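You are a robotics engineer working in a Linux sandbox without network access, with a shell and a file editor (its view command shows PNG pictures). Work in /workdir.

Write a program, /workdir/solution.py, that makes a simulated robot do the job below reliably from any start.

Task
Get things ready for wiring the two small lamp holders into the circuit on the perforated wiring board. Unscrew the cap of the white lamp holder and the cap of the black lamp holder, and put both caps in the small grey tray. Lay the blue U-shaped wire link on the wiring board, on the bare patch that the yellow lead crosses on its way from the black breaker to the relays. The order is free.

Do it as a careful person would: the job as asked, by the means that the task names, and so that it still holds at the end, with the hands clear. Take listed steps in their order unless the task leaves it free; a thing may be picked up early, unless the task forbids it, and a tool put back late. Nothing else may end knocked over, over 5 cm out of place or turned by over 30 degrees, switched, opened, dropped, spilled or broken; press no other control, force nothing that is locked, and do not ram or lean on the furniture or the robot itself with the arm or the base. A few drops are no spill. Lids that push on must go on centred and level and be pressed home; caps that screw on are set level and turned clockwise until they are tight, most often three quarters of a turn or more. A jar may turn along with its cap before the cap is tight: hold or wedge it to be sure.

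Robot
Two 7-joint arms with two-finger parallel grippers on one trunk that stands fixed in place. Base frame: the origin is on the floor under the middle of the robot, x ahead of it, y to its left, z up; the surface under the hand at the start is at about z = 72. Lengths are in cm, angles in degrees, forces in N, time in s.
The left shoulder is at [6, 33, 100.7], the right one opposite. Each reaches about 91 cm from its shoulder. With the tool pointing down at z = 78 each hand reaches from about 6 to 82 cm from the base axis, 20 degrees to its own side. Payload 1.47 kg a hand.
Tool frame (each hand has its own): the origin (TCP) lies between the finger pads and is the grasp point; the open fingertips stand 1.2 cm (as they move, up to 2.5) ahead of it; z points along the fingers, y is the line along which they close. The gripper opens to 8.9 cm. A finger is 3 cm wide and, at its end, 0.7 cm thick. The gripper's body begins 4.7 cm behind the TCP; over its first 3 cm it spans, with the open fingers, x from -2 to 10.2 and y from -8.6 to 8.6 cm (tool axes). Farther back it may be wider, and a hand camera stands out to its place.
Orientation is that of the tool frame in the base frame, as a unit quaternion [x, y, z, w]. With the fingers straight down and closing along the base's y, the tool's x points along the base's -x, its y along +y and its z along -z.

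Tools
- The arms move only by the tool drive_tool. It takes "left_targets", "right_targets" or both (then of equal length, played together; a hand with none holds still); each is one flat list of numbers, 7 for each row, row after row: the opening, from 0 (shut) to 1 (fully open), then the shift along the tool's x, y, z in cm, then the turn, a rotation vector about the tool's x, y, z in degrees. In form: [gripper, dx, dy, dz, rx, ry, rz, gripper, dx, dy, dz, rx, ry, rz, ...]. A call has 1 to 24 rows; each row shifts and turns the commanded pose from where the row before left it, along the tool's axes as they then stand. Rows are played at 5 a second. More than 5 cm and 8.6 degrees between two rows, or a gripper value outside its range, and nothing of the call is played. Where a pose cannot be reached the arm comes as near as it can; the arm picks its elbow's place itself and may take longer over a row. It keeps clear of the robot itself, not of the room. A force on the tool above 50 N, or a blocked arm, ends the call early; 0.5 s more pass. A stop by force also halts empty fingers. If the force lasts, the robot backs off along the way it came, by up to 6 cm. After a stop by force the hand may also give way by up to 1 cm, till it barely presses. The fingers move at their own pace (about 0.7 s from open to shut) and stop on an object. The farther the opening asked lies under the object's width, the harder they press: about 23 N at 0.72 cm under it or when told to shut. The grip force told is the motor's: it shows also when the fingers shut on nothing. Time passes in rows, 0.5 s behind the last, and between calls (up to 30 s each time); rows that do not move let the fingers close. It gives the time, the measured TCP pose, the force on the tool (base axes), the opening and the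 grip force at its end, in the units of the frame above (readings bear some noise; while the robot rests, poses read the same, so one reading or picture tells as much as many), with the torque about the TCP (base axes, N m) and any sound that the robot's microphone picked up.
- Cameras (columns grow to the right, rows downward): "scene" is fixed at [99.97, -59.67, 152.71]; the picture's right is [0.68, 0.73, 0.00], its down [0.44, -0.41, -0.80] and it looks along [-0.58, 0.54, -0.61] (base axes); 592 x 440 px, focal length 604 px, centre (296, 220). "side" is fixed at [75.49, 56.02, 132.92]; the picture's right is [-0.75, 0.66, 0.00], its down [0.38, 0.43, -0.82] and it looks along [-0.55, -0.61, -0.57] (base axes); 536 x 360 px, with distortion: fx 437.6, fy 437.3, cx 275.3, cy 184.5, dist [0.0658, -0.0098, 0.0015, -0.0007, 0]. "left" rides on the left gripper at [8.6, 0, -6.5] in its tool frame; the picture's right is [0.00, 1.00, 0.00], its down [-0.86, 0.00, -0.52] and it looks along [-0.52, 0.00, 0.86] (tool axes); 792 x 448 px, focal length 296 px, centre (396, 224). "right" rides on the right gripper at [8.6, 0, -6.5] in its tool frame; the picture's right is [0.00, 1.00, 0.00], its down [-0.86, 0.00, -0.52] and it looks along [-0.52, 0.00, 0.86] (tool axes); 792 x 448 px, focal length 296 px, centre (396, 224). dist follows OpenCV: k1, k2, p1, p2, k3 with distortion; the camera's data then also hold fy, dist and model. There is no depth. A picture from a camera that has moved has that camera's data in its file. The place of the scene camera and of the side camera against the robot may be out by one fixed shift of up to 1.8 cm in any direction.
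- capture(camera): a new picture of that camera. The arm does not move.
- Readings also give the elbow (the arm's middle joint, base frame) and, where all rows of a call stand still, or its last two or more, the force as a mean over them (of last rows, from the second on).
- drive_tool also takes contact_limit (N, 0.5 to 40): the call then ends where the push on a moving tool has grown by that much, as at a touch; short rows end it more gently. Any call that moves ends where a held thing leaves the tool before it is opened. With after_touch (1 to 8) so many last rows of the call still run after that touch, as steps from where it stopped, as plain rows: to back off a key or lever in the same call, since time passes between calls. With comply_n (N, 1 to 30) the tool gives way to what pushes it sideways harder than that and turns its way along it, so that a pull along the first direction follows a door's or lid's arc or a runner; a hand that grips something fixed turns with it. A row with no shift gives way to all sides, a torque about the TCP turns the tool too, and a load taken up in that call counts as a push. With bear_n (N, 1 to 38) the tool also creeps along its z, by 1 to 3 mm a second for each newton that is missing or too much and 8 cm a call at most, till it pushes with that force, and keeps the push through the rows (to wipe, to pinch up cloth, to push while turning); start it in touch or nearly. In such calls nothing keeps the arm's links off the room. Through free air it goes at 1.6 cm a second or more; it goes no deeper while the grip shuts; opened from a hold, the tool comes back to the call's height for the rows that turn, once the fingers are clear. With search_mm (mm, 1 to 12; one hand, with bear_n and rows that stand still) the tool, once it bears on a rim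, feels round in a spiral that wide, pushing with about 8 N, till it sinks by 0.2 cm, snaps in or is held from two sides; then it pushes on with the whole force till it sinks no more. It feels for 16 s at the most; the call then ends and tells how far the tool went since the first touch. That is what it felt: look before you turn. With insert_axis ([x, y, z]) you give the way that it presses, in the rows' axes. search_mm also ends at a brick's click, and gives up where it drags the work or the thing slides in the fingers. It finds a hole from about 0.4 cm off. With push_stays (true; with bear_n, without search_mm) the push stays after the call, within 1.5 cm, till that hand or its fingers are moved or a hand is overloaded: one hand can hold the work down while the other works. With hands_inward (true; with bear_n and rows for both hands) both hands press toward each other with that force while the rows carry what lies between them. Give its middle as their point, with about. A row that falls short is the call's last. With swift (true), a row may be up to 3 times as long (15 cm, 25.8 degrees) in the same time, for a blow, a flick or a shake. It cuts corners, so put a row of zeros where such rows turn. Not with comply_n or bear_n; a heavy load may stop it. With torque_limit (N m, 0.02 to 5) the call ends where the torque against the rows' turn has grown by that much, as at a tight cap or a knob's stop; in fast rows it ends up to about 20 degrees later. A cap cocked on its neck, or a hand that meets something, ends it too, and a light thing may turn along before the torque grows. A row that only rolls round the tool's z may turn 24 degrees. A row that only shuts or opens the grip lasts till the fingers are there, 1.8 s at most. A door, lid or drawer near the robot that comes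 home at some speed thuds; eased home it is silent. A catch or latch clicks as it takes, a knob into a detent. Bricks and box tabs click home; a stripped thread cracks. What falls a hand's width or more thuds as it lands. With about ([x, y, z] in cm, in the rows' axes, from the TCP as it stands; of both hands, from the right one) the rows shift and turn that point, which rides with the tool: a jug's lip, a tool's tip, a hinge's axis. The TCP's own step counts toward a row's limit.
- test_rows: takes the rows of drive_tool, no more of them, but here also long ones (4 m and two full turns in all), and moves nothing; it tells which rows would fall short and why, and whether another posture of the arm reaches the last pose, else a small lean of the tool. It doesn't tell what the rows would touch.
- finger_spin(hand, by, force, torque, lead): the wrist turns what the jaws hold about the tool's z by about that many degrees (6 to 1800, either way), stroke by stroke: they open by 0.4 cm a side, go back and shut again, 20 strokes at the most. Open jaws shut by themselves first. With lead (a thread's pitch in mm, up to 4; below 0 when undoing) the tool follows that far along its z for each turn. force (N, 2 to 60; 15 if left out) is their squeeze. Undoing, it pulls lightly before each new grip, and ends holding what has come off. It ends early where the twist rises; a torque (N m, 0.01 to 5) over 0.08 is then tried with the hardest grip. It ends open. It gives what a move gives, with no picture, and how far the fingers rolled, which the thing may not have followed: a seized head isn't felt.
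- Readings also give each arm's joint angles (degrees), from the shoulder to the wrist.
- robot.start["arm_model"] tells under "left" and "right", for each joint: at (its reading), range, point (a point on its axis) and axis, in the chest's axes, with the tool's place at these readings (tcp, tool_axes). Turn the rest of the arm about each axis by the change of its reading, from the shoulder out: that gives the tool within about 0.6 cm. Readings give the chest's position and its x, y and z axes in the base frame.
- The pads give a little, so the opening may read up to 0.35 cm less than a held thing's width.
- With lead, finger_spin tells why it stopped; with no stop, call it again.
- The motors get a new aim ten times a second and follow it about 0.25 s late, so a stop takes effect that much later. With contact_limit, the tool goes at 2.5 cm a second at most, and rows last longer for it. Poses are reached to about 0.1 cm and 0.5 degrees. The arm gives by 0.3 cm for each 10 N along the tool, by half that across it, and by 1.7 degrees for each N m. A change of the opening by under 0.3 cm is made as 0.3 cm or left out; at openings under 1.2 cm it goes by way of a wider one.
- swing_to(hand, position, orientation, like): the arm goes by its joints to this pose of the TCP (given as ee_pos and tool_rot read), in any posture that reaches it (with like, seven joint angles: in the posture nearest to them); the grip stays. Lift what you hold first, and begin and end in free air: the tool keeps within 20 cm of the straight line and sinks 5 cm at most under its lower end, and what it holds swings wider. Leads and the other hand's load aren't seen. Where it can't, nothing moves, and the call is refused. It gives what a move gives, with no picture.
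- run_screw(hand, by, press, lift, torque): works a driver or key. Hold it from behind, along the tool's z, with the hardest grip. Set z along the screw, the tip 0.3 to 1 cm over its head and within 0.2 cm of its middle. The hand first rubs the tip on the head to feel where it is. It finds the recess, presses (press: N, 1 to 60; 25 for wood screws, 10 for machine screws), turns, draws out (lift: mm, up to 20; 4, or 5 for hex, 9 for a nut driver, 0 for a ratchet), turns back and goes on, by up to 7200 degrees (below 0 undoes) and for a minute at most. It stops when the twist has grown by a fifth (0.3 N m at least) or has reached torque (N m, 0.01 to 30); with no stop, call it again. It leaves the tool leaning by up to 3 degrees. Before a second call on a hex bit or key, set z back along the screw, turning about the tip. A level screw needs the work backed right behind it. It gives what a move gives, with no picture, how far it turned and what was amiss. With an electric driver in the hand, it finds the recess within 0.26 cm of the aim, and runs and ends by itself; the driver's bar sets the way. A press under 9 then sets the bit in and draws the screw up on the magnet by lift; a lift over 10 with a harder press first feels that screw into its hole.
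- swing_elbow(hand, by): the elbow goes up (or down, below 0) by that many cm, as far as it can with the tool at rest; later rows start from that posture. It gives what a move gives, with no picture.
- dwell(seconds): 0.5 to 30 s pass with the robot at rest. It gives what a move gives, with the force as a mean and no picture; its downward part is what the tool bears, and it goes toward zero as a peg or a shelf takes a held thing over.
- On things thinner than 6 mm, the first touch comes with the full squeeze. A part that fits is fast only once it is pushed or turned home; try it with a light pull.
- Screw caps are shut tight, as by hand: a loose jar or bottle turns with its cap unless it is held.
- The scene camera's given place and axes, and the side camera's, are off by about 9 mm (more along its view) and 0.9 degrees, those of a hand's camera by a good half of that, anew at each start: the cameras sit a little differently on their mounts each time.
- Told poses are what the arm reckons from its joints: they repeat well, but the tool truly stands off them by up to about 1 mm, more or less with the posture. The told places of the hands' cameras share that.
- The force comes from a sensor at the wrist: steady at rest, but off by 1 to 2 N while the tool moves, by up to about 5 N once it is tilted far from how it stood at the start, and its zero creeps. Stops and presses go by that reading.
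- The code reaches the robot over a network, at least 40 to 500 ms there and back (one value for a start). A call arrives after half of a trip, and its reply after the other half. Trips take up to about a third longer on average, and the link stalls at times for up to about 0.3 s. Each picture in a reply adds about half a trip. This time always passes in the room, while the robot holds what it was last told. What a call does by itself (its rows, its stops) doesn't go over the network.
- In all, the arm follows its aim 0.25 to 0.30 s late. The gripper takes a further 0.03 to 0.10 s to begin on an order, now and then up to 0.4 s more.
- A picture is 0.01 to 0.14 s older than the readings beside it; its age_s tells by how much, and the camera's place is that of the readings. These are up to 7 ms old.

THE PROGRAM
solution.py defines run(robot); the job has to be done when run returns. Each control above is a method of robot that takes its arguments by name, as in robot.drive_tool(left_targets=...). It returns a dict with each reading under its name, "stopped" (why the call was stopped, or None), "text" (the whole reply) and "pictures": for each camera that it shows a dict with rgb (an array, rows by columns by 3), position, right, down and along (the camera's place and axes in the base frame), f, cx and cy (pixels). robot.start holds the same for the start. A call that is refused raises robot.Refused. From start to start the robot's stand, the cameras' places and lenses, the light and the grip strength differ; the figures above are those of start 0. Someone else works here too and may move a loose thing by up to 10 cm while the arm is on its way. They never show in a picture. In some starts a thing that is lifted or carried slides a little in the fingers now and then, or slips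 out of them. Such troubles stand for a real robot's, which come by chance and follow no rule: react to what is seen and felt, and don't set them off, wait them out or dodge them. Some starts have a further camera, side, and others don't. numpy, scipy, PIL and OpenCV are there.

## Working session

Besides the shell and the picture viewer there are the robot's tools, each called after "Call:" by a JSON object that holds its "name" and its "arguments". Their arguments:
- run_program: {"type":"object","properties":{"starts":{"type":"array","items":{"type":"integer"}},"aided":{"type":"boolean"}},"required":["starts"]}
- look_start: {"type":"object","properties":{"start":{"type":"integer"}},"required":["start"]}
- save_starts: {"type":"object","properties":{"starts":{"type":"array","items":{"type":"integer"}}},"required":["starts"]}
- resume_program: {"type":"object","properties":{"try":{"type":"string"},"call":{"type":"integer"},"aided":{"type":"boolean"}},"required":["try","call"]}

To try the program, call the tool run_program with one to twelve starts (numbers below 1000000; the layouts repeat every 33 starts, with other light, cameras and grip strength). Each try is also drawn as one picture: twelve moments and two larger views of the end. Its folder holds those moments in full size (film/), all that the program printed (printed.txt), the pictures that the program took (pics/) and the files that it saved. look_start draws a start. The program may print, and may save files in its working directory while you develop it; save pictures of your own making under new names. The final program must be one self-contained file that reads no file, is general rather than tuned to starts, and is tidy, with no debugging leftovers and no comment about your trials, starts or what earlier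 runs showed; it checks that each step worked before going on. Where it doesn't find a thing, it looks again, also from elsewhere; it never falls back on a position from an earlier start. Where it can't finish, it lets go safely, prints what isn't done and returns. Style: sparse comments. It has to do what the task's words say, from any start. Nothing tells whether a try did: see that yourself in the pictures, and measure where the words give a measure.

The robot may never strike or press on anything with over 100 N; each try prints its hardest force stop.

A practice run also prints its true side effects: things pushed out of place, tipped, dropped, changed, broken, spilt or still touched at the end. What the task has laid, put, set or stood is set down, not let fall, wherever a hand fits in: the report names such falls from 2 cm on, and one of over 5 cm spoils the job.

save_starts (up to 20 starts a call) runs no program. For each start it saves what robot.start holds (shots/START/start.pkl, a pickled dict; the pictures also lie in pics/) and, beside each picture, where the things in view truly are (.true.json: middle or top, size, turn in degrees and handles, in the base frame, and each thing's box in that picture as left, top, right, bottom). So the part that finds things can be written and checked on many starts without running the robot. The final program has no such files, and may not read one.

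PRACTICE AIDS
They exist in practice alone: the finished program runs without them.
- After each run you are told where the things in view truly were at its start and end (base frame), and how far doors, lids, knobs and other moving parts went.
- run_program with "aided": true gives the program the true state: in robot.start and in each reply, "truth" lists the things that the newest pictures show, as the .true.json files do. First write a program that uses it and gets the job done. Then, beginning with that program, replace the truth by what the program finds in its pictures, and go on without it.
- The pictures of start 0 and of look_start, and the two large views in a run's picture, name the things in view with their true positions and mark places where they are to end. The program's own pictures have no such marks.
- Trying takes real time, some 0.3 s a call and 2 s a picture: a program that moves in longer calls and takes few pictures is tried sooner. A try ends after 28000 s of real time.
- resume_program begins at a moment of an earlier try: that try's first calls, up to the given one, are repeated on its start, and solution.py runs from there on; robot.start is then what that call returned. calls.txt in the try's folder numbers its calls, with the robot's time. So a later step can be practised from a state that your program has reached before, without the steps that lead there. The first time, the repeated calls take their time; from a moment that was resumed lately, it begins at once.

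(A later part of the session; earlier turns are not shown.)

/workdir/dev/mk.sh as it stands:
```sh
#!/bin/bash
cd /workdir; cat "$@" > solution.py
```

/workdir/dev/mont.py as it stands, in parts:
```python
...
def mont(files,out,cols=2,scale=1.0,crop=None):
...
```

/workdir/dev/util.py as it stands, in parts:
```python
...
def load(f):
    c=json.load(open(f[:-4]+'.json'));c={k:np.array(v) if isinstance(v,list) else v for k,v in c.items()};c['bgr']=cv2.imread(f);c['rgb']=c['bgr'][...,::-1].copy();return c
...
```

```bash
mkdir -p /workdir/src && cd /workdir && cat > src/hand.py <<'E'
import cv2
import numpy as np
from scipy.ndimage import map_coordinates
from scipy.optimize import minimize
from scipy.spatial.transform import Rotation

DESK = 72.0
FULL_OPENING = 8.9


class Setback(Exception):
    pass


def wrap(angle, period=360):
    return (angle + period / 2) % period - period / 2


def direction(angle):
    return np.array([np.cos(np.radians(angle)), np.sin(np.radians(angle))])


def bearing(vector):
    return np.degrees(np.arctan2(vector[1], vector[0]))


def upright(heading):
    c, s = direction(heading)
    return np.array([[c, s, 0], [s, -c, 0], [0, 0, -1]])


def tip_reach(width):
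    return np.sqrt(5.5 ** 2 - (width / 2 - 0.85) ** 2) - 2.98


class Hand:
    def __init__(self, robot, side):
        self.robot, self.side = robot, side
        self.sign = 1 if side == "left" else -1
        self.shoulder = np.array([6.0, 33.0 * self.sign])
        self.opening = FULL_OPENING
        self.read(robot.start)

    def read(self, reply):
        self.pos, self.force, self.torque, self.joints = (
            np.array(reply[f"{self.side}_{key}"], float)
            for key in ("ee_pos", "contact_force", "wrist_torque", "joint angles"))
        self.rot = Rotation.from_quat(reply[self.side + "_tool_rot"]).as_matrix()
        self.heading = bearing(self.rot[:, 0])
        self.width = reply[self.side + "_gripper_width"]

    def drive(self, rows, **options):
        for first in range(0, len(rows), 24):
            flat = [float(v) for row in rows[first:first + 24] for v in (self.opening / FULL_OPENING, *row)]
            reply = self.robot.drive_tool(**{self.side + "_targets": flat}, **options)
            self.read(reply)
            if reply["stopped"]:
                return False
        return True

    def wrist_at(self, xy, heading):
        swing = wrap(bearing(xy[:2] - self.shoulder) - bearing(self.pos[:2] - self.shoulder))
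        return wrap(self.joints[6] + self.sign * (heading - self.heading - swing))

    def move(self, pos, heading=None, step=4.0, **options):
        pos = np.array(pos, float)
        turn = 0.0
        if heading is not None:
            swing = wrap(bearing(pos[:2] - self.shoulder) - bearing(self.pos[:2] - self.shoulder))
            turn = self.sign * (self.wrist_at(pos, heading) - self.joints[6]) + swing
        count = int(max(np.linalg.norm(pos - self.pos) / step, abs(turn) / 7.5)) + 1
        rows, rot = [], self.rot
        for i in range(1, count + 1):
            new = upright(self.heading + turn * i / count)
            rows.append([*rot.T @ (pos - self.pos) / count, *Rotation.from_matrix(rot.T @ new).as_rotvec(degrees=True)])
            rot = new
        return self.drive(rows, **options)

    def rise(self, z, **options):
        return self.move([*self.pos[:2], z], **options)

    def roll(self, angle, step=20):
        count = int(np.ceil(abs(angle) / step))
        return self.drive([[0, 0, 0, 0, 0, -angle / count]] * count)

    def grip(self, opening):
        self.opening = opening
        self.drive([[0] * 6] * 2)

    def lower_to_touch(self, lowest):
        return not self.move([*self.pos[:2], lowest], step=0.2, contact_limit=2.5)

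    def press(self, push, zero):
        outward = direction(bearing(self.pos[:2] - self.shoulder))
        for _ in range(5):
            force = self.force - zero
            missing = push - force[2]
            if abs(missing) < 1.2 and np.hypot(*force[:2]) < 1.2:
                break
            shift = np.array([*(0.05 * force[:2] - 0.025 * missing * outward), -0.05 * missing])
            self.drive([[*self.rot.T @ shift / 3, 0, 0, 0]] * 3 + [[0] * 6])
            LOG('  press', push, np.round(shift, 2), '->', np.round(self.force - zero, 1), self.pos)

    def look(self):
        return self.robot.capture(camera=self.side)["pictures"][self.side]
E
cat > dev/spy.py <<'E'

import pickle
_LOG=open('log.txt','w')
def LOG(*a):
    print(*a,file=_LOG,flush=True)
class Spy:
    def __init__(s,robot):
        s._r=robot; s.start=robot.start; s.Refused=robot.Refused; s.T={}; s.n=0; s.last=robot.start; s.shots=[]; s.note(robot.start,'start')
    def note(s,o,name):
        if 'left_ee_pos' in o: s.last=o
        for t in o.get('truth') or []:
            k=t['name']; c=t.get('centre',t.get('top'))
            if k in s.T and c is not None:
                p=s.T[k]; d=np.array(c)-p.get('centre',p.get('top'))
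                held=min(np.linalg.norm(np.array(s.last[h+'_ee_pos'])-c)+(0 if s.last[h+'_grip_force']>8 and s.last[h+'_gripper_width']>0.5 else 99) for h in('left','right'))<6
                if np.linalg.norm(d)>0.7 and not held:
                    m=f"MOVED call {s.n} {k} {p.get('centre',p.get('top'))}->{c} yaw {p.get('yaw')}->{t.get('yaw')} tilt {t.get('tilt')} L {s.last['left_ee_pos']} R {s.last['right_ee_pos']}"
                    print(m);LOG(m)
            s.T[k]=t
        if o.get('stopped'): LOG('STOP',s.n,o['stopped'])
        if name=='capture':
            pickle.dump(dict(T=dict(s.T),seen=o.get('truth'),pictures=o['pictures'],last={k:v for k,v in s.last.items() if k not in('pictures','truth','arm_model')}),open(f'cap{s.n:03d}.pkl','wb'))
        return o
    def __getattr__(s,name):
        def call(**k):
            s.n+=1
            return s.note(getattr(s._r,name)(**k),name)
        return call
_run=run
def run(robot):
    np.set_printoptions(precision=2,suppress=True,linewidth=200)
    _run(Spy(robot))
E
cat > dev/a1.py <<'E'

def run(robot):
    L,R=Hand(robot,'left'),Hand(robot,'right')
    T=robot.T
    C=lambda n:np.array(T[n].get('centre',T[n].get('top')))
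    for h in (L,R):
        h.move([33,20*h.sign,103],180); h.look()
    R.move([30,-38,103])
    B=C('black lamp holder')[1]
    h=L
    for name,spot in (('black',(40.8,12.6+B)),('white',(35.6,12.6+B))):
        def st(tag):
            b,c=T[name+' lamp holder'],T[name+' holder cap']
            LOG(name,tag,robot.n,'body',b['centre'],b['yaw'],b['tilt'],'cap',c['centre'][2],c['tilt'],'rel',wrap(c['yaw']-b['yaw']),'tcp',h.pos,'F',h.force-zero,'T',round(h.torque[2]-tz,3),'w',h.width,'j7',h.joints[6])
        h.opening=6.5
        for k in range(3):
            p=C(name+' lamp holder')
            hd=h.heading-h.sign*h.wrist_at(p,h.heading)-15
            h.move([*p[:2],max(h.pos[2]-8,88)],hd)
            h.move([*p[:2],86],hd); h.look()
            if np.linalg.norm(C(name+' lamp holder')-p)<1: break
        h.move([*p[:2],78.55],step=2,contact_limit=5)
        h.look()
        zero,tz=h.force.copy(),h.torque[2]
        h.grip(0); st('centre')
        h.grip(5.5); h.roll(-90)
        for k in range(3):
            if k: h.roll(-210)
            h.move([*p[:2],78.55])
            zero,tz=h.force.copy(),h.torque[2]
            h.grip(0); st('shut')
            if k==0:
                print('grip',robot.last[h.side+'_grip_force'])
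                h.press(19,zero); st('pressed')
                for j in range(3):
                    h.roll(20,10); st('roll')
                h.press(9,zero)
                h.roll(150); st('roll')
            else:
                h.press(9,zero); st('pressed')
                for j in range(3 if k==2 else 1):
                    h.roll(70 if k==2 else 210); st('roll')
            h.press(1,zero); st('unload')
            if k<2: h.grip(5.5)
        z=h.pos[2]
        h.look()
        ok=h.rise(z+1.0,step=0.4); st('lift'); h.look()
        q=p[:2]+4.5*direction(bearing(np.array(spot)-p[:2]))
        ok=ok and h.move([*q,z+1.0],0,step=1.5); st('aside'); h.look()
        ok=ok and h.move([*spot,z+1.0],0,step=2); st('over'); h.look()
        if ok:
            h.rise(z-2.3,step=1); h.lower_to_touch(z-4); st('down')
            h.grip(4.7)
        else: print('LOST',name); h.look(); h.grip(6.5)
        h.rise(88); st('released'); h.look()
    L.move([33,20,103],180); L.look(); L.move([30,38,103])
    h=R; h.opening=3.6
    for k in range(3):
        p=C('blue wire link'); hd=T['blue wire link']['yaw']
        h.move([*p[:2],max(h.pos[2]-8,88)],hd)
        h.move([*p[:2],82],hd); h.look()
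        if np.linalg.norm(C('blue wire link')-p)<0.5: break
    h.rise(75.3,step=2,contact_limit=5); h.look()
    h.lower_to_touch(73.5); z=h.pos[2]; LOG('touch',h.pos,h.force)
    h.grip(0); LOG('shut',h.width,h.force,T['blue wire link'])
    g=C('free corner of the practice board')
    ok=h.rise(z+3,step=1); h.look()
    ok=ok and h.move([g[0]+1.5,g[1]+10,z+3],90,step=2); h.look(); LOG(T['blue wire link'],h.pos,h.width)
    ok=ok and h.move([g[0]+1.5,g[1]+0.5,z+3],90,step=1.5,contact_limit=5); h.look(); LOG(T['blue wire link'],h.pos,h.width,h.force)
    if ok:
        h.lower_to_touch(z+0.8); LOG('touch',h.pos,h.force)
        h.grip(2.4)
        h.rise(z+3,step=1); h.move([g[0]+1.5,g[1]+6,z+4],step=2)
    else: print('LOST link'); h.look()
    h.rise(90); h.look()
    h.opening=8.9
    h.move([33,-20,103],180); h.look()
E
dev/mk.sh src/hand.py dev/a1.py dev/spy.py
```

```text
(no output)
```

Call:
{"name": "run_program", "arguments": {"starts": [0], "aided": true}}

```text
start 0: the program ran to its end; ended at 233 s after 150 calls; force stops 0; side effects: none; picture: runs/009_start0/film.png
truly, at the start (base frame, cm): blue wire link middle [32.3, 8.0, 72.1], turned 0.0 degrees; free corner of the practice board top [46.5, -15.0, 73.6], turned -90.0 degrees; white lamp holder middle [40.0, 30.0, 73.7], turned -90.0 degrees; black lamp holder middle [45.0, 5.0, 73.7], turned -90.0 degrees; first relay dial cover middle [49.3, -20.3, 81.4], turned to -0.0 degrees (shut 0.0, open 110.0); first relay current dial middle [49.5, -20.4, 81.1], turned to 0.0 degrees (shut 0.0, open 126.0); first relay test button middle [49.5, -21.7, 81.4], slid to -0.0 (shut 0.0, open 0.2); first relay reset button middle [48.9, -22.9, 81.2], slid to -0.0 (shut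 0.0, open 0.2); feed lead relay end middle [47.0, -20.0, 79.6], turned -3.0 degrees; second relay dial cover middle [49.1, -25.0, 81.4], turned to -0.0 degrees (shut 0.0, open 110.0); second relay current dial middle [49.2, -25.1, 81.1], turned to 63.0 degrees (shut 0.0, open 126.0); second relay test button middle [49.3, -26.4, 81.4], slid to -0.0 (shut 0.0, open 0.2); second relay reset button middle [48.6, -27.6, 81.2], slid to -0.0 (shut 0.0, open 0.2); yellow feed lead middle [42.0, -13.7, 77.0]; breaker lever middle [38.1, -14.4, 76.9], turned to -22.0 degrees (shut -22.0, open 22.0); white holder cap middle [40.0, 30.0, 76.8], turned -90.0 degrees
truly, at the end (base frame, cm): blue wire link middle [42.1, 0.3, 72.1], turned 42.0 degrees; free corner of the practice board top [46.5, -15.0, 73.6], turned -90.0 degrees; white lamp holder middle [39.9, 30.0, 73.7], turned -71.0 degrees; black lamp holder middle [45.1, 5.0, 73.7], turned -87.0 degrees; first relay dial cover middle [49.3, -20.3, 81.4], turned to -0.0 degrees (shut 0.0, open 110.0); feed lead relay end middle [47.0, -20.0, 79.6], turned -3.0 degrees; first relay reset button middle [48.9, -22.9, 81.2], slid to -0.0 (shut 0.0, open 0.2); breaker lever middle [38.1, -14.4, 76.9], turned to -22.0 degrees (shut -22.0, open 22.0); first relay test button middle [49.5, -21.7, 81.4], slid to -0.0 (shut 0.0, open 0.2); first relay current dial middle [49.5, -20.4, 81.1], turned to 0.0 degrees (shut 0.0, open 126.0); second relay dial cover middle [49.1, -25.0, 81.4], turned to -0.0 degrees (shut 0.0, open 110.0); second relay current dial middle [49.2, -25.1, 81.1], turned to 63.0 degrees (shut 0.0, open 126.0); second relay test button middle [49.3, -26.4, 81.4], slid to -0.0 (shut 0.0, open 0.2); second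 relay reset button middle [48.6, -27.6, 81.2], slid to -0.0 (shut 0.0, open 0.2); yellow feed lead middle [42.0, -13.7, 77.0]; green rocker switch middle [38.1, -23.7, 75.4], turned to -8.0 degrees (shut -8.0, open 8.0)
truly, parts that move: first relay dial cover turns from 0 (shut) to 110 (open) degrees: -0 at the start, -0 to -0 on the way, -0 at the end; first relay current dial turns from 0 (shut) to 126 (open) degrees: 0 at the start, 0 to 0 on the way, 0 at the end; first relay test button slides from 0 (shut) to 2 (open) mm: -0 at the start, -0 to -0 on the way, -0 at the end; first relay reset button slides from 0 (shut) to 2 (open) mm: -0 at the start, -0 to -0 on the way, -0 at the end; second relay dial cover turns from 0 (shut) to 110 (open) degrees: -0 at the start, -0 to -0 on the way, -0 at the end; second relay current dial turns from 0 (shut) to 126 (open) degrees: 63 at the start, 63 to 63 on the way, 63 at the end; second relay test button slides from 0 (shut) to 2 (open) mm: -0 at the start, -0 to -0 on the way, -0 at the end; second relay reset button slides from 0 (shut) to 2 (open) mm: -0 at the start, -0 to -0 on the way, -0 at the end
grip 22.7
grip 22.9
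MOVED call 143 blue wire link [32.4, 7.8, 75.0]->[42.1, 0.3, 72.1] yaw 1.0->42.0 tilt 180 L [32.07, 26.05, 102.9] R [44.74, -2.45, 77.53]
LOST link
```

```bash
cd /workdir; ls runs/009_start0; cat runs/009_start0/log.txt | cut -c1-260
```

```text
calls.txt
cap002.pkl
cap004.pkl
cap008.pkl
cap010.pkl
cap047.pkl
cap049.pkl
cap051.pkl
cap053.pkl
cap058.pkl
cap061.pkl
cap063.pkl
cap119.pkl
cap121.pkl
cap123.pkl
cap125.pkl
cap130.pkl
cap132.pkl
cap136.pkl
cap138.pkl
cap142.pkl
cap144.pkl
cap145.pkl
cap146.pkl
cap148.pkl
cap150.pkl
film
film.png
log.txt
pics
printed.txt
solution.py
black centre 11 body [45.0, 5.0, 73.7] -90.0 0 cap 76.8 0 rel 0.0 tcp [44.96  4.95 78.59] F [-0.3  0.3  0.4] T 0.0 w 3.45 j7 -64.6
black shut 15 body [45.0, 5.0, 73.7] -90.0 1 cap 76.9 1 rel 0.0 tcp [44.95  5.03 78.64] F [-0.1  0.2  0. ] T 0.0 w 3.48 j7 -147.4
  press 19 [-0.39  0.29 -0.95] -> [-0.6 -0.9 15.4] [44.94  4.99 78.6 ]
  press 19 [-0.1   0.01 -0.18] -> [-0.3 -0.7 17.5] [44.93  4.99 78.59]
  press 19 [-0.05 -0.01 -0.08] -> [-0.2  0.8 19.6] [44.93  4.99 78.59]
black pressed 18 body [45.0, 5.0, 73.7] -90.0 0 cap 76.8 0 rel 0.0 tcp [44.93  4.99 78.59] F [-0.2  0.8 19.6] T -0.01 w 3.48 j7 -147.1
black roll 19 body [45.0, 5.0, 73.7] -90.0 0 cap 76.8 0 rel 19.0 tcp [44.92  4.99 78.58] F [-0.5  0.9 20.1] T -0.03 w 3.48 j7 -128.8
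black roll 20 body [45.0, 5.0, 73.7] -90.0 0 cap 76.9 0 rel 39.0 tcp [44.93  4.99 78.59] F [ 0.1  0.6 19.2] T -0.01 w 3.48 j7 -111.3
black roll 21 body [45.0, 5.0, 73.7] -90.0 0 cap 76.9 0 rel 59.0 tcp [44.92  4.98 78.6 ] F [-0.1  1.2 20.4] T -0.01 w 3.48 j7 -92.3
  press 9 [ 0.23 -0.11  0.57] -> [-0.4  0.  11.4] [44.92  4.98 78.6 ]
  press 9 [ 0.03 -0.04  0.12] -> [ 0.1 -0.3  7.8] [44.94  4.97 78.61]
  press 9 [-0.02  0.   -0.06] -> [ 0.3 -0.5  9.1] [44.92  4.98 78.6 ]
black roll 25 body [45.0, 5.0, 73.7] -90.0 0 cap 77.0 1 rel -151.0 tcp [44.92  4.99 78.67] F [-0.7 -0.8 13.1] T -0.01 w 3.48 j7 41.3
  press 1 [ 0.21 -0.22  0.61] -> [ 1.2 -1.   2.4] [44.91  5.01 78.67]
  press 1 [ 0.09 -0.07  0.07] -> [-0.3  0.1 -0.1] [44.96  4.91 78.64]
black unload 27 body [45.0, 5.0, 73.7] -90.0 0 cap 77.0 0 rel -151.0 tcp [44.96  4.91 78.64] F [-0.3  0.1 -0.1] T 0.01 w 3.48 j7 41.6
black shut 31 body [45.0, 5.0, 73.7] -90.0 1 cap 77.0 1 rel -151.0 tcp [45.05  4.99 78.57] F [ 0.  -0.1  0.2] T 0.0 w 3.39 j7 -147.3
  press 9 [-0.18  0.12 -0.44] -> [-0.4 -0.2  8.8] [45.04  4.99 78.57]
black pressed 32 body [45.0, 5.0, 73.7] -90.0 1 cap 77.0 1 rel -151.0 tcp [45.04  4.99 78.57] F [-0.4 -0.2  8.8] T 0.0 w 3.39 j7 -147.1
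black roll 33 body [45.1, 5.0, 73.7] -88.0 1 cap 77.1 1 rel 56.0 tcp [44.98  4.88 78.66] F [-2.3 -2.3 10.1] T 0.0 w 3.39 j7 40.4
  press 1 [ 0.07 -0.25  0.46] -> [-0.4 -0.5  2.8] [44.96  4.89 78.65]
  press 1 [ 0.02 -0.05  0.09] -> [-0.1  0.   0.4] [44.95  4.9  78.65]
black unload 35 body [45.1, 5.0, 73.7] -88.0 0 cap 77.1 0 rel 56.0 tcp [44.95  4.9  78.65] F [-0.1  0.   0.4] T 0.0 w 3.39 j7 41.0
black shut 39 body [45.0, 5.0, 73.7] -88.0 0 cap 77.1 0 rel 56.0 tcp [44.98  4.98 78.54] F [-0.1  0.   0.2] T 0.0 w 3.39 j7 -147.7
  press 9 [-0.18  0.13 -0.44] -> [-0.2 -0.3  7. ] [44.97  4.98 78.54]
  press 9 [-0.05  0.01 -0.1 ] -> [-1.   0.2  9.1] [44.97  4.99 78.54]
black pressed 41 body [45.0, 5.0, 73.7] -88.0 0 cap 77.1 0 rel 56.0 tcp [44.97  4.99 78.54] F [-1.   0.2  9.1] T 0.01 w 3.39 j7 -147.6
black roll 42 body [45.1, 5.0, 73.7] -87.0 0 cap 77.1 0 rel 125.0 tcp [45.    4.98 78.57] F [ 0.  -0.7 10.5] T -0.02 w 3.39 j7 -83.8
black roll 43 body [45.1, 5.0, 73.7] -87.0 0 cap 77.1 0 rel -165.0 tcp [45.05  4.97 78.61] F [ 0.1  0.6 11.1] T -0.04 w 3.39 j7 -21.5
black roll 44 body [45.1, 5.0, 73.7] -87.0 0 cap 77.1 0 rel -95.0 tcp [45.03  5.   78.62] F [ 0.3 -0.7 11.3] T -0.01 w 3.39 j7 40.7
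  press 1 [ 0.22 -0.19  0.52] -> [0.2 0.6 2.8] [45.02  4.94 78.62]
  press 1 [0.05 0.   0.09] -> [-0.1  0.1  0.6] [45.01  4.93 78.62]
black unload 46 body [45.1, 5.0, 73.7] -87.0 0 cap 77.1 0 rel -95.0 tcp [45.01  4.93 78.62] F [-0.1  0.1  0.6] T 0.0 w 3.39 j7 41.0
black lift 48 body [45.1, 5.0, 73.7] -87.0 0 cap 78.1 0 rel -95.0 tcp [44.99  4.93 79.62] F [-0.1  0.2 -0.1] T -0.01 w 3.39 j7 41.9
black aside 50 body [45.1, 5.0, 73.7] -87.0 0 cap 78.1 0 rel -132.0 tcp [43.59  9.26 79.63] F [0.2 0.2 0.2] T 0.0 w 3.39 j7 6.2
black over 52 body [45.1, 5.0, 73.7] -87.0 0 cap 78.1 0 rel -129.0 tcp [40.79 17.68 79.56] F [0.  0.  0.1] T 0.0 w 3.36 j7 3.0
STOP 55 stopped in row 7 (left hand): the force on the tool changed by as much as was asked; the commanded pose now lies on the row's line, as far along as the tool got
black down 55 body [45.1, 5.0, 73.7] -87.0 0 cap 74.0 0 rel -129.0 tcp [40.87 17.64 75.51] F [-0.3  0.1  0.9] T 0.0 w 3.36 j7 -5.0
black released 57 body [45.1, 5.0, 73.7] -87.0 0 cap 73.9 5 rel -129.0 tcp [40.89 17.58 87.96] F [ 0.1  0.3 -0.3] T 0.01 w 4.64 j7 2.5
white centre 64 body [40.0, 30.0, 73.7] -90.0 0 cap 76.9 0 rel 0.0 tcp [40.09 29.98 78.59] F [-0.1 -0.1  0.1] T 0.0 w 3.51 j7 -2.8
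white shut 68 body [39.9, 30.0, 73.7] -90.0 0 cap 76.8 0 rel 0.0 tcp [39.95 30.06 78.59] F [ 0.1  0.2 -0.1] T 0.0 w 3.36 j7 -90.2
  press 19 [-0.47  0.05 -0.96] -> [-5.9  1.5 24.2] [39.94 30.03 78.28]
  press 19 [-0.17  0.06  0.26] -> [ 3.7 -2.   9.2] [39.88 30.07 78.3 ]
  press 19 [-0.06 -0.08 -0.49] -> [-2.7  0.6 24.4] [39.9  30.04 78.18]
  press 19 [-0.    0.02  0.27] -> [ 3.1 -0.2 12.1] [39.87 30.05 78.19]
  press 19 [-0.02  0.   -0.34] -> [-2.3  0.  23.3] [39.89 30.05 78.16]
white pressed 73 body [39.9, 30.0, 73.7] -89.0 0 cap 76.8 0 rel 0.0 tcp [39.89 30.05 78.16] F [-2.3  0.  23.3] T 0.01 w 3.36 j7 -89.0
white roll 74 body [39.9, 30.0, 73.7] -89.0 0 cap 76.8 0 rel 20.0 tcp [39.87 30.05 78.03] F [-2.2  0.3 21.8] T 0.0 w 3.36 j7 -68.9
white roll 75 body [39.9, 30.0, 73.7] -89.0 0 cap 76.9 0 rel 40.0 tcp [39.84 30.03 78.01] F [-3.5  0.4 24.5] T -0.01 w 3.36 j7 -49.7
white roll 76 body [39.9, 30.0, 73.7] -89.0 0 cap 76.9 0 rel 60.0 tcp [39.85 30.01 77.94] F [-3.9 -1.4 23.3] T 0.0 w 3.36 j7 -30.3
  press 9 [ 0.16 -0.1   0.72] -> [ 0.   0.  -0.2] [39.4  29.94 78.02]
  press 9 [-0.23  0.02 -0.46] -> [-3.6  1.  11.7] [39.37 30.   77.94]
  press 9 [-0.11  0.04  0.13] -> [0.6 0.4 4.7] [39.33 30.   77.94]
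  press 9 [-0.08  0.03 -0.22] -> [-2.1 -0.6 13.5] [39.34 30.   77.94]
  press 9 [ 0.01 -0.04  0.22] -> [ 0.9 -0.7  4.9] [39.24 30.   77.93]
white roll 82 body [39.2, 30.2, 73.7] -84.0 0 cap 77.0 0 rel -155.0 tcp [39.23 30.03 78.  ] F [0.8 2.1 7.1] T 0.0 w 3.36 j7 92.3
  press 1 [0.19 0.09 0.3 ] -> [-0.2  0.1 -0.4] [39.16 30.09 78.01]
  press 1 [-0.04  0.01 -0.07] -> [-0.1  0.  -0.4] [39.16 30.09 78.01]
  press 1 [-0.04  0.   -0.07] -> [ 0.1 -1.2  2.3] [39.19 30.12 78.01]
  press 1 [ 0.04 -0.06  0.06] -> [-0.2  0.  -0.4] [39.18 30.12 78.01]
  press 1 [-0.04  0.   -0.07] -> [ 0.5 -0.8  2.4] [39.18 30.09 78.01]
white unload 87 body [39.1, 30.2, 73.7] -84.0 0 cap 77.0 0 rel -155.0 tcp [39.18 30.09 78.01] F [ 0.5 -0.8  2.4] T 0.01 w 3.36 j7 92.1
white shut 91 body [39.9, 30.2, 73.7] -78.0 0 cap 77.0 0 rel -154.0 tcp [39.95 30.05 78.57] F [-0.1  0.   0. ] T 0.01 w 3.36 j7 -90.7
  press 9 [-0.23  0.02 -0.45] -> [-3.3  0.9 15.5] [39.97 30.05 78.57]
  press 9 [-0.    0.03  0.32] -> [ 1.2 -1.   3.9] [39.95 30.06 78.57]
  press 9 [-0.07 -0.04 -0.26] -> [-0.6  0.5 10.8] [39.96 30.05 78.57]
  press 9 [0.01 0.02 0.09] -> [0.3 0.2 8.2] [39.95 30.05 78.57]
white pressed 95 body [40.0, 30.2, 73.7] -78.0 0 cap 77.0 0 rel -154.0 tcp [39.95 30.05 78.57] F [0.3 0.2 8.2] T 0.0 w 3.36 j7 -90.9
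white roll 96 body [39.9, 30.0, 73.7] -78.0 0 cap 77.1 0 rel 55.0 tcp [39.84 30.05 78.65] F [-3.8 -0.4 13.6] T -0.01 w 3.36 j7 95.5
  press 1 [ 0.12 -0.05  0.63] -> [ 0.2 -0.1 -0.4] [39.77 30.02 78.83]
  press 1 [-0.02 -0.   -0.07] -> [ 0.2 -0.2 -0.4] [39.78 30.01 78.83]
  press 1 [-0.02 -0.01 -0.07] -> [ 0.2 -0.2 -0.4] [39.77 30.   78.74]
  press 1 [-0.02 -0.01 -0.07] -> [ 0.1 -0.2 -0.3] [39.78 30.   78.74]
  press 1 [-0.03 -0.01 -0.06] -> [-0.4  0.2  0.9] [39.73 29.94 78.66]
white unload 101 body [39.8, 29.9, 73.7] -78.0 0 cap 77.1 1 rel 55.0 tcp [39.73 29.94 78.66] F [-0.4  0.2  0.9] T 0.01 w 3.36 j7 95.8
white shut 105 body [40.0, 29.9, 73.8] -77.0 2 cap 77.1 2 rel 55.0 tcp [40.08 30.02 78.56] F [-0.1  0.1 -0.4] T 0.0 w 3.45 j7 -89.5
  press 9 [-0.24  0.03 -0.47] -> [-3.1  0.3 14.4] [40.03 30.   78.54]
  press 9 [-0.02  0.    0.27] -> [ 0.6 -0.9  4.8] [39.96 29.99 78.51]
  press 9 [-0.07 -0.04 -0.21] -> [-1.4  0.3 10.9] [39.96 29.98 78.51]
  press 9 [-0.02  0.01  0.1 ] -> [0.7 0.3 7.1] [39.94 29.98 78.51]
  press 9 [-0.01  0.02 -0.09] -> [-1.   0.4 10.8] [39.95 29.98 78.51]
white pressed 110 body [39.9, 29.9, 73.8] -77.0 1 cap 77.1 2 rel 55.0 tcp [39.95 29.98 78.51] F [-1.   0.4 10.8] T 0.01 w 3.45 j7 -89.8
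white roll 111 body [39.9, 29.9, 73.7] -75.0 1 cap 77.1 1 rel 124.0 tcp [39.9  29.96 78.51] F [-2.  -1.9 11.6] T -0.01 w 3.39 j7 -21.8
white roll 112 body [40.0, 30.0, 73.7] -71.0 0 cap 77.1 0 rel -169.0 tcp [40.   29.99 78.48] F [ 0.8  0.8 10.9] T -0.02 w 3.39 j7 46.2
white roll 113 body [40.0, 30.0, 73.7] -71.0 0 cap 77.1 0 rel -99.0 tcp [40.05 29.96 78.46] F [ 1.  -1.7 10.9] T -0.01 w 3.39 j7 106.2
  press 1 [ 0.3  -0.11  0.5 ] -> [ 0.   0.  -0.5] [39.94 29.96 78.58]
  press 1 [-0.04  0.   -0.08] -> [ 0.1 -0.1 -0.3] [39.96 29.95 78.47]
  press 1 [-0.03 -0.   -0.06] -> [ 0.  -0.2 -0.2] [39.96 29.95 78.47]
  press 1 [-0.03 -0.01 -0.06] -> [-0.6  0.1  3.3] [39.94 29.88 78.48]
  press 1 [ 0.03 -0.    0.12] -> [-0.1 -0.2 -0.3] [39.89 29.93 78.5 ]
white unload 118 body [39.9, 30.0, 73.7] -71.0 0 cap 77.1 0 rel -99.0 tcp [39.89 29.93 78.5 ] F [-0.1 -0.2 -0.3] T 0.0 w 3.39 j7 106.3
white lift 120 body [39.9, 30.0, 73.7] -71.0 0 cap 78.2 0 rel -99.0 tcp [39.92 29.9  79.55] F [ 0.  -0.1 -0.6] T -0.01 w 3.39 j7 104.5
white aside 122 body [39.9, 30.0, 73.7] -71.0 0 cap 78.2 0 rel 144.0 tcp [38.5  25.77 79.5 ] F [ 0.2  0.2 -0.3] T 0.01 w 3.36 j7 -0.3
white over 124 body [39.9, 30.0, 73.7] -71.0 0 cap 78.1 0 rel 144.0 tcp [35.6  17.57 79.51] F [-0.2 -0.2 -0.6] T 0.01 w 3.36 j7 12.1
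STOP 127 stopped in row 8 (left hand): the force on the tool changed by as much as was asked; the commanded pose now lies on the row's line, as far along as the tool got
white down 127 body [39.9, 30.0, 73.7] -71.0 0 cap 73.8 1 rel 144.0 tcp [35.59 17.57 75.17] F [-0.2 -0.3  0.5] T 0.01 w 3.36 j7 45.3
white released 129 body [39.9, 30.0, 73.7] -71.0 0 cap 73.7 0 rel 143.0 tcp [35.6  17.55 88.03] F [-0.5  0.1 -0.6] T 0.01 w 4.64 j7 2.7
STOP 139 stopped in row 6 (right hand): the force on the tool changed by as much as was asked; the commanded pose now lies on the row's line, as far along as the tool got
touch [32.21  7.92 74.5 ] [0.3 0.  0.1]
shut 1.57 [0.5 0.1 1.5] {'name': 'blue wire link', 'centre': [32.4, 7.8, 72.1], 'size': [3.3, 1.6, 0.3], 'yaw': 1.0, 'tilt': 0, 'foot_top_z': [72.0, 72.3]}
MOVED call 143 blue wire link [32.4, 7.8, 75.0]->[42.1, 0.3, 72.1] yaw 1.0->42.0 tilt 180 L [32.07, 26.05, 102.9] R [44.74, -2.45, 77.53]
STOP 143 stopped in row 10 (right hand): the held thing left the tool; the commanded pose is now the measured one
{'name': 'blue wire link', 'centre': [42.1, 0.3, 72.1], 'size': [3.3, 1.6, 0.3], 'yaw': 42.0, 'tilt': 180, 'foot_top_z': [72.0, 72.3]} [44.74 -2.45 77.53] 0.0
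{'name': 'blue wire link', 'centre': [42.1, 0.3, 72.1], 'size': [3.3, 1.6, 0.3], 'yaw': 42.0, 'tilt': 180, 'foot_top_z': [72.0, 72.3]} [44.74 -2.45 77.53] 0.0 [-0.1  0.1 -0.3]
```

View /workdir/runs/009_start0/film.png

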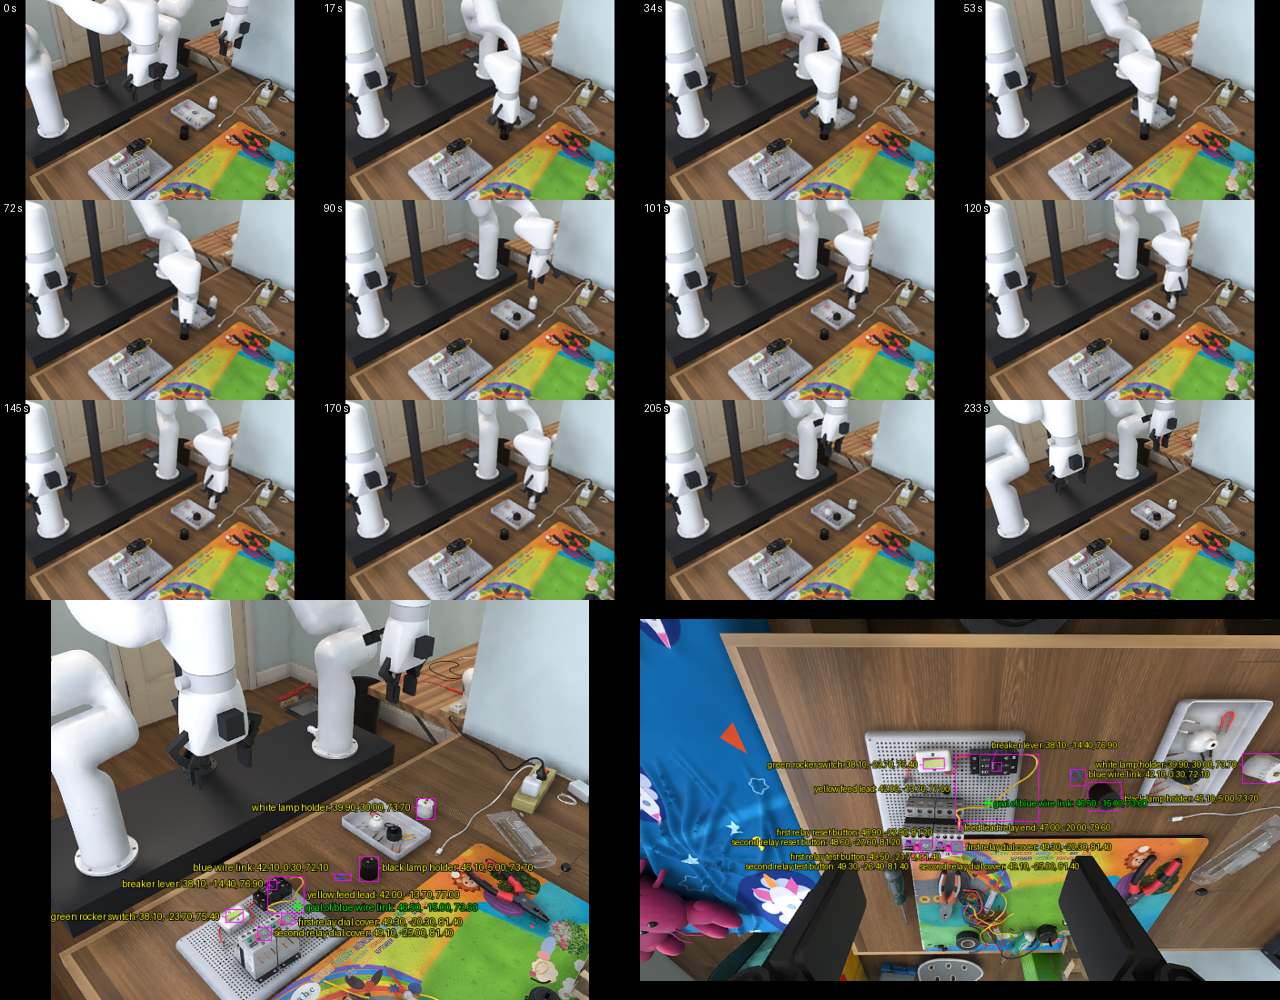

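```bash
cd /workdir; cat > dev/show.py <<'E'
import sys,pickle,glob,numpy as np,cv2
sys.path.insert(0,'/workdir/dev');from mont import mont
d=sys.argv[1];cols=int(sys.argv[2]);sc=float(sys.argv[3])
ims=[]
for n in sys.argv[4:]:
    o=pickle.load(open(f'{d}/cap{int(n):03d}.pkl','rb'));im=list(o['pictures'].values())[0]['rgb'][...,::-1].copy()
    cv2.putText(im,n,(5,25),0,0.9,(0,255,255),2);ims.append(im)
mont(ims,'/workdir/viz/a.png',cols,sc)
E
python dev/show.py runs/009_start0 2 1 136 138 142 144 8 49 51 53
```

```text
(no output)
```

View /workdir/viz/a.png

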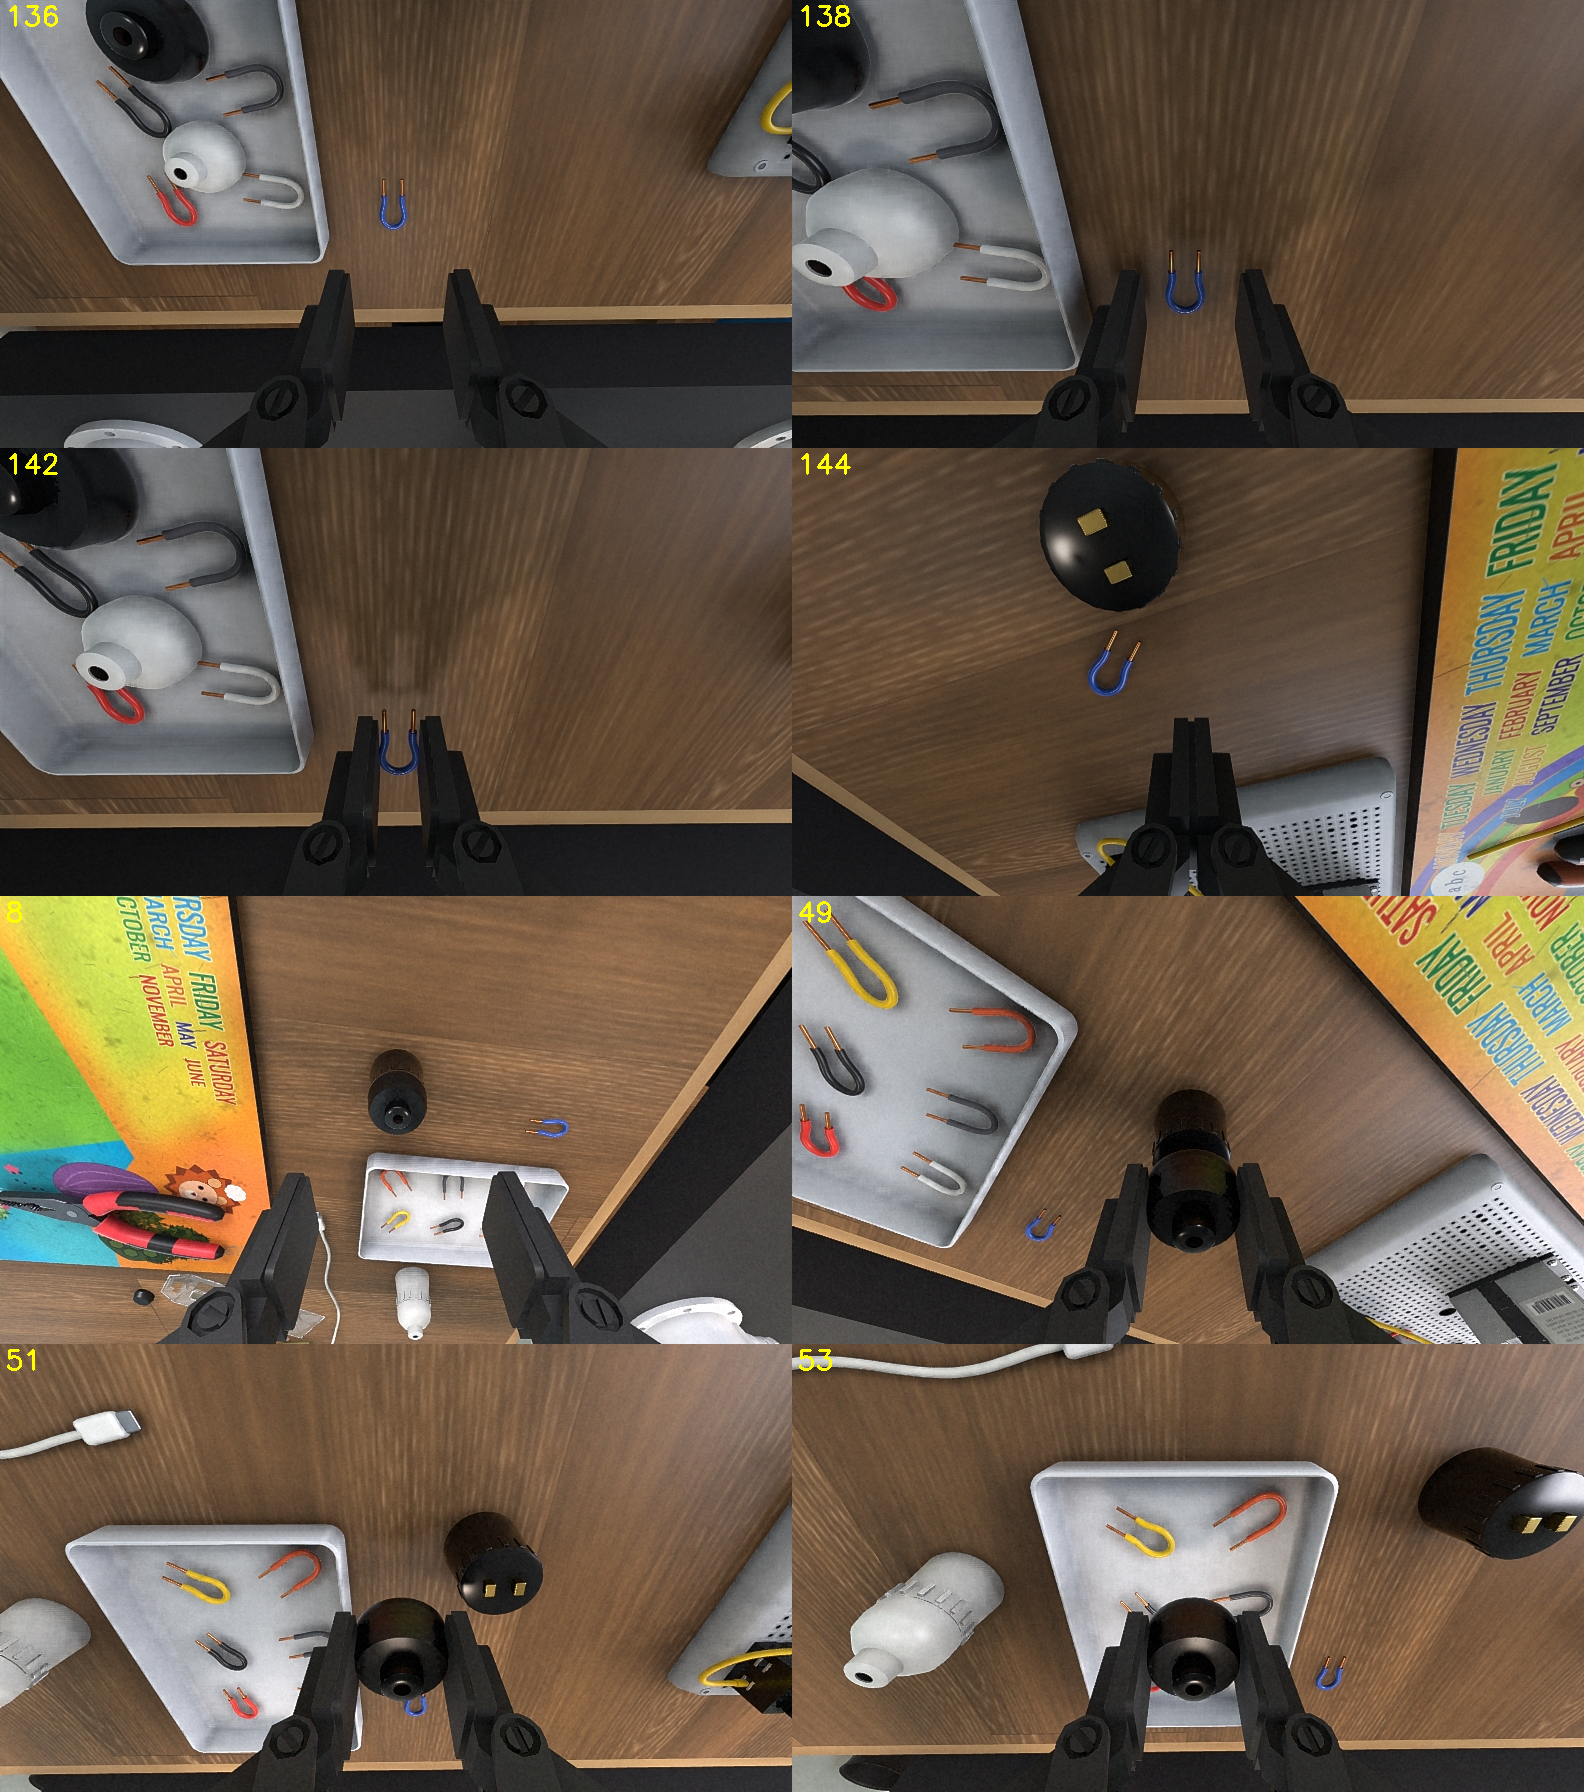

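```bash
cd /workdir; python - <<'E'
s=open('src/hand.py').read()
a=s.index("    def press(");b=s.index("    def look(")
s=s[:a]+'''    def press(self, push, zero):
        reach = self.pos[:2] - self.shoulder
        give = (np.linalg.norm(reach) / 205) ** 2
        for _ in range(5):
            force = self.force - zero
            missing = push - force[2]
            if abs(missing) < 1.5 and np.hypot(*force[:2]) < 1.5:
                break
            shift = np.array([*(0.05 * force[:2] - 0.025 * missing * direction(bearing(reach))), -give * missing])
            self.drive([[*self.rot.T @ shift / 3, 0, 0, 0]] * 3 + [[0] * 6])
            LOG('  press', push, np.round(shift, 2), '->', np.round(self.force - zero, 1), self.pos)

'''+s[b:]
open('src/hand.py','w').write(s)
E
dev/mk.sh src/hand.py dev/a1.py dev/spy.py
```

```text
(no output)
```

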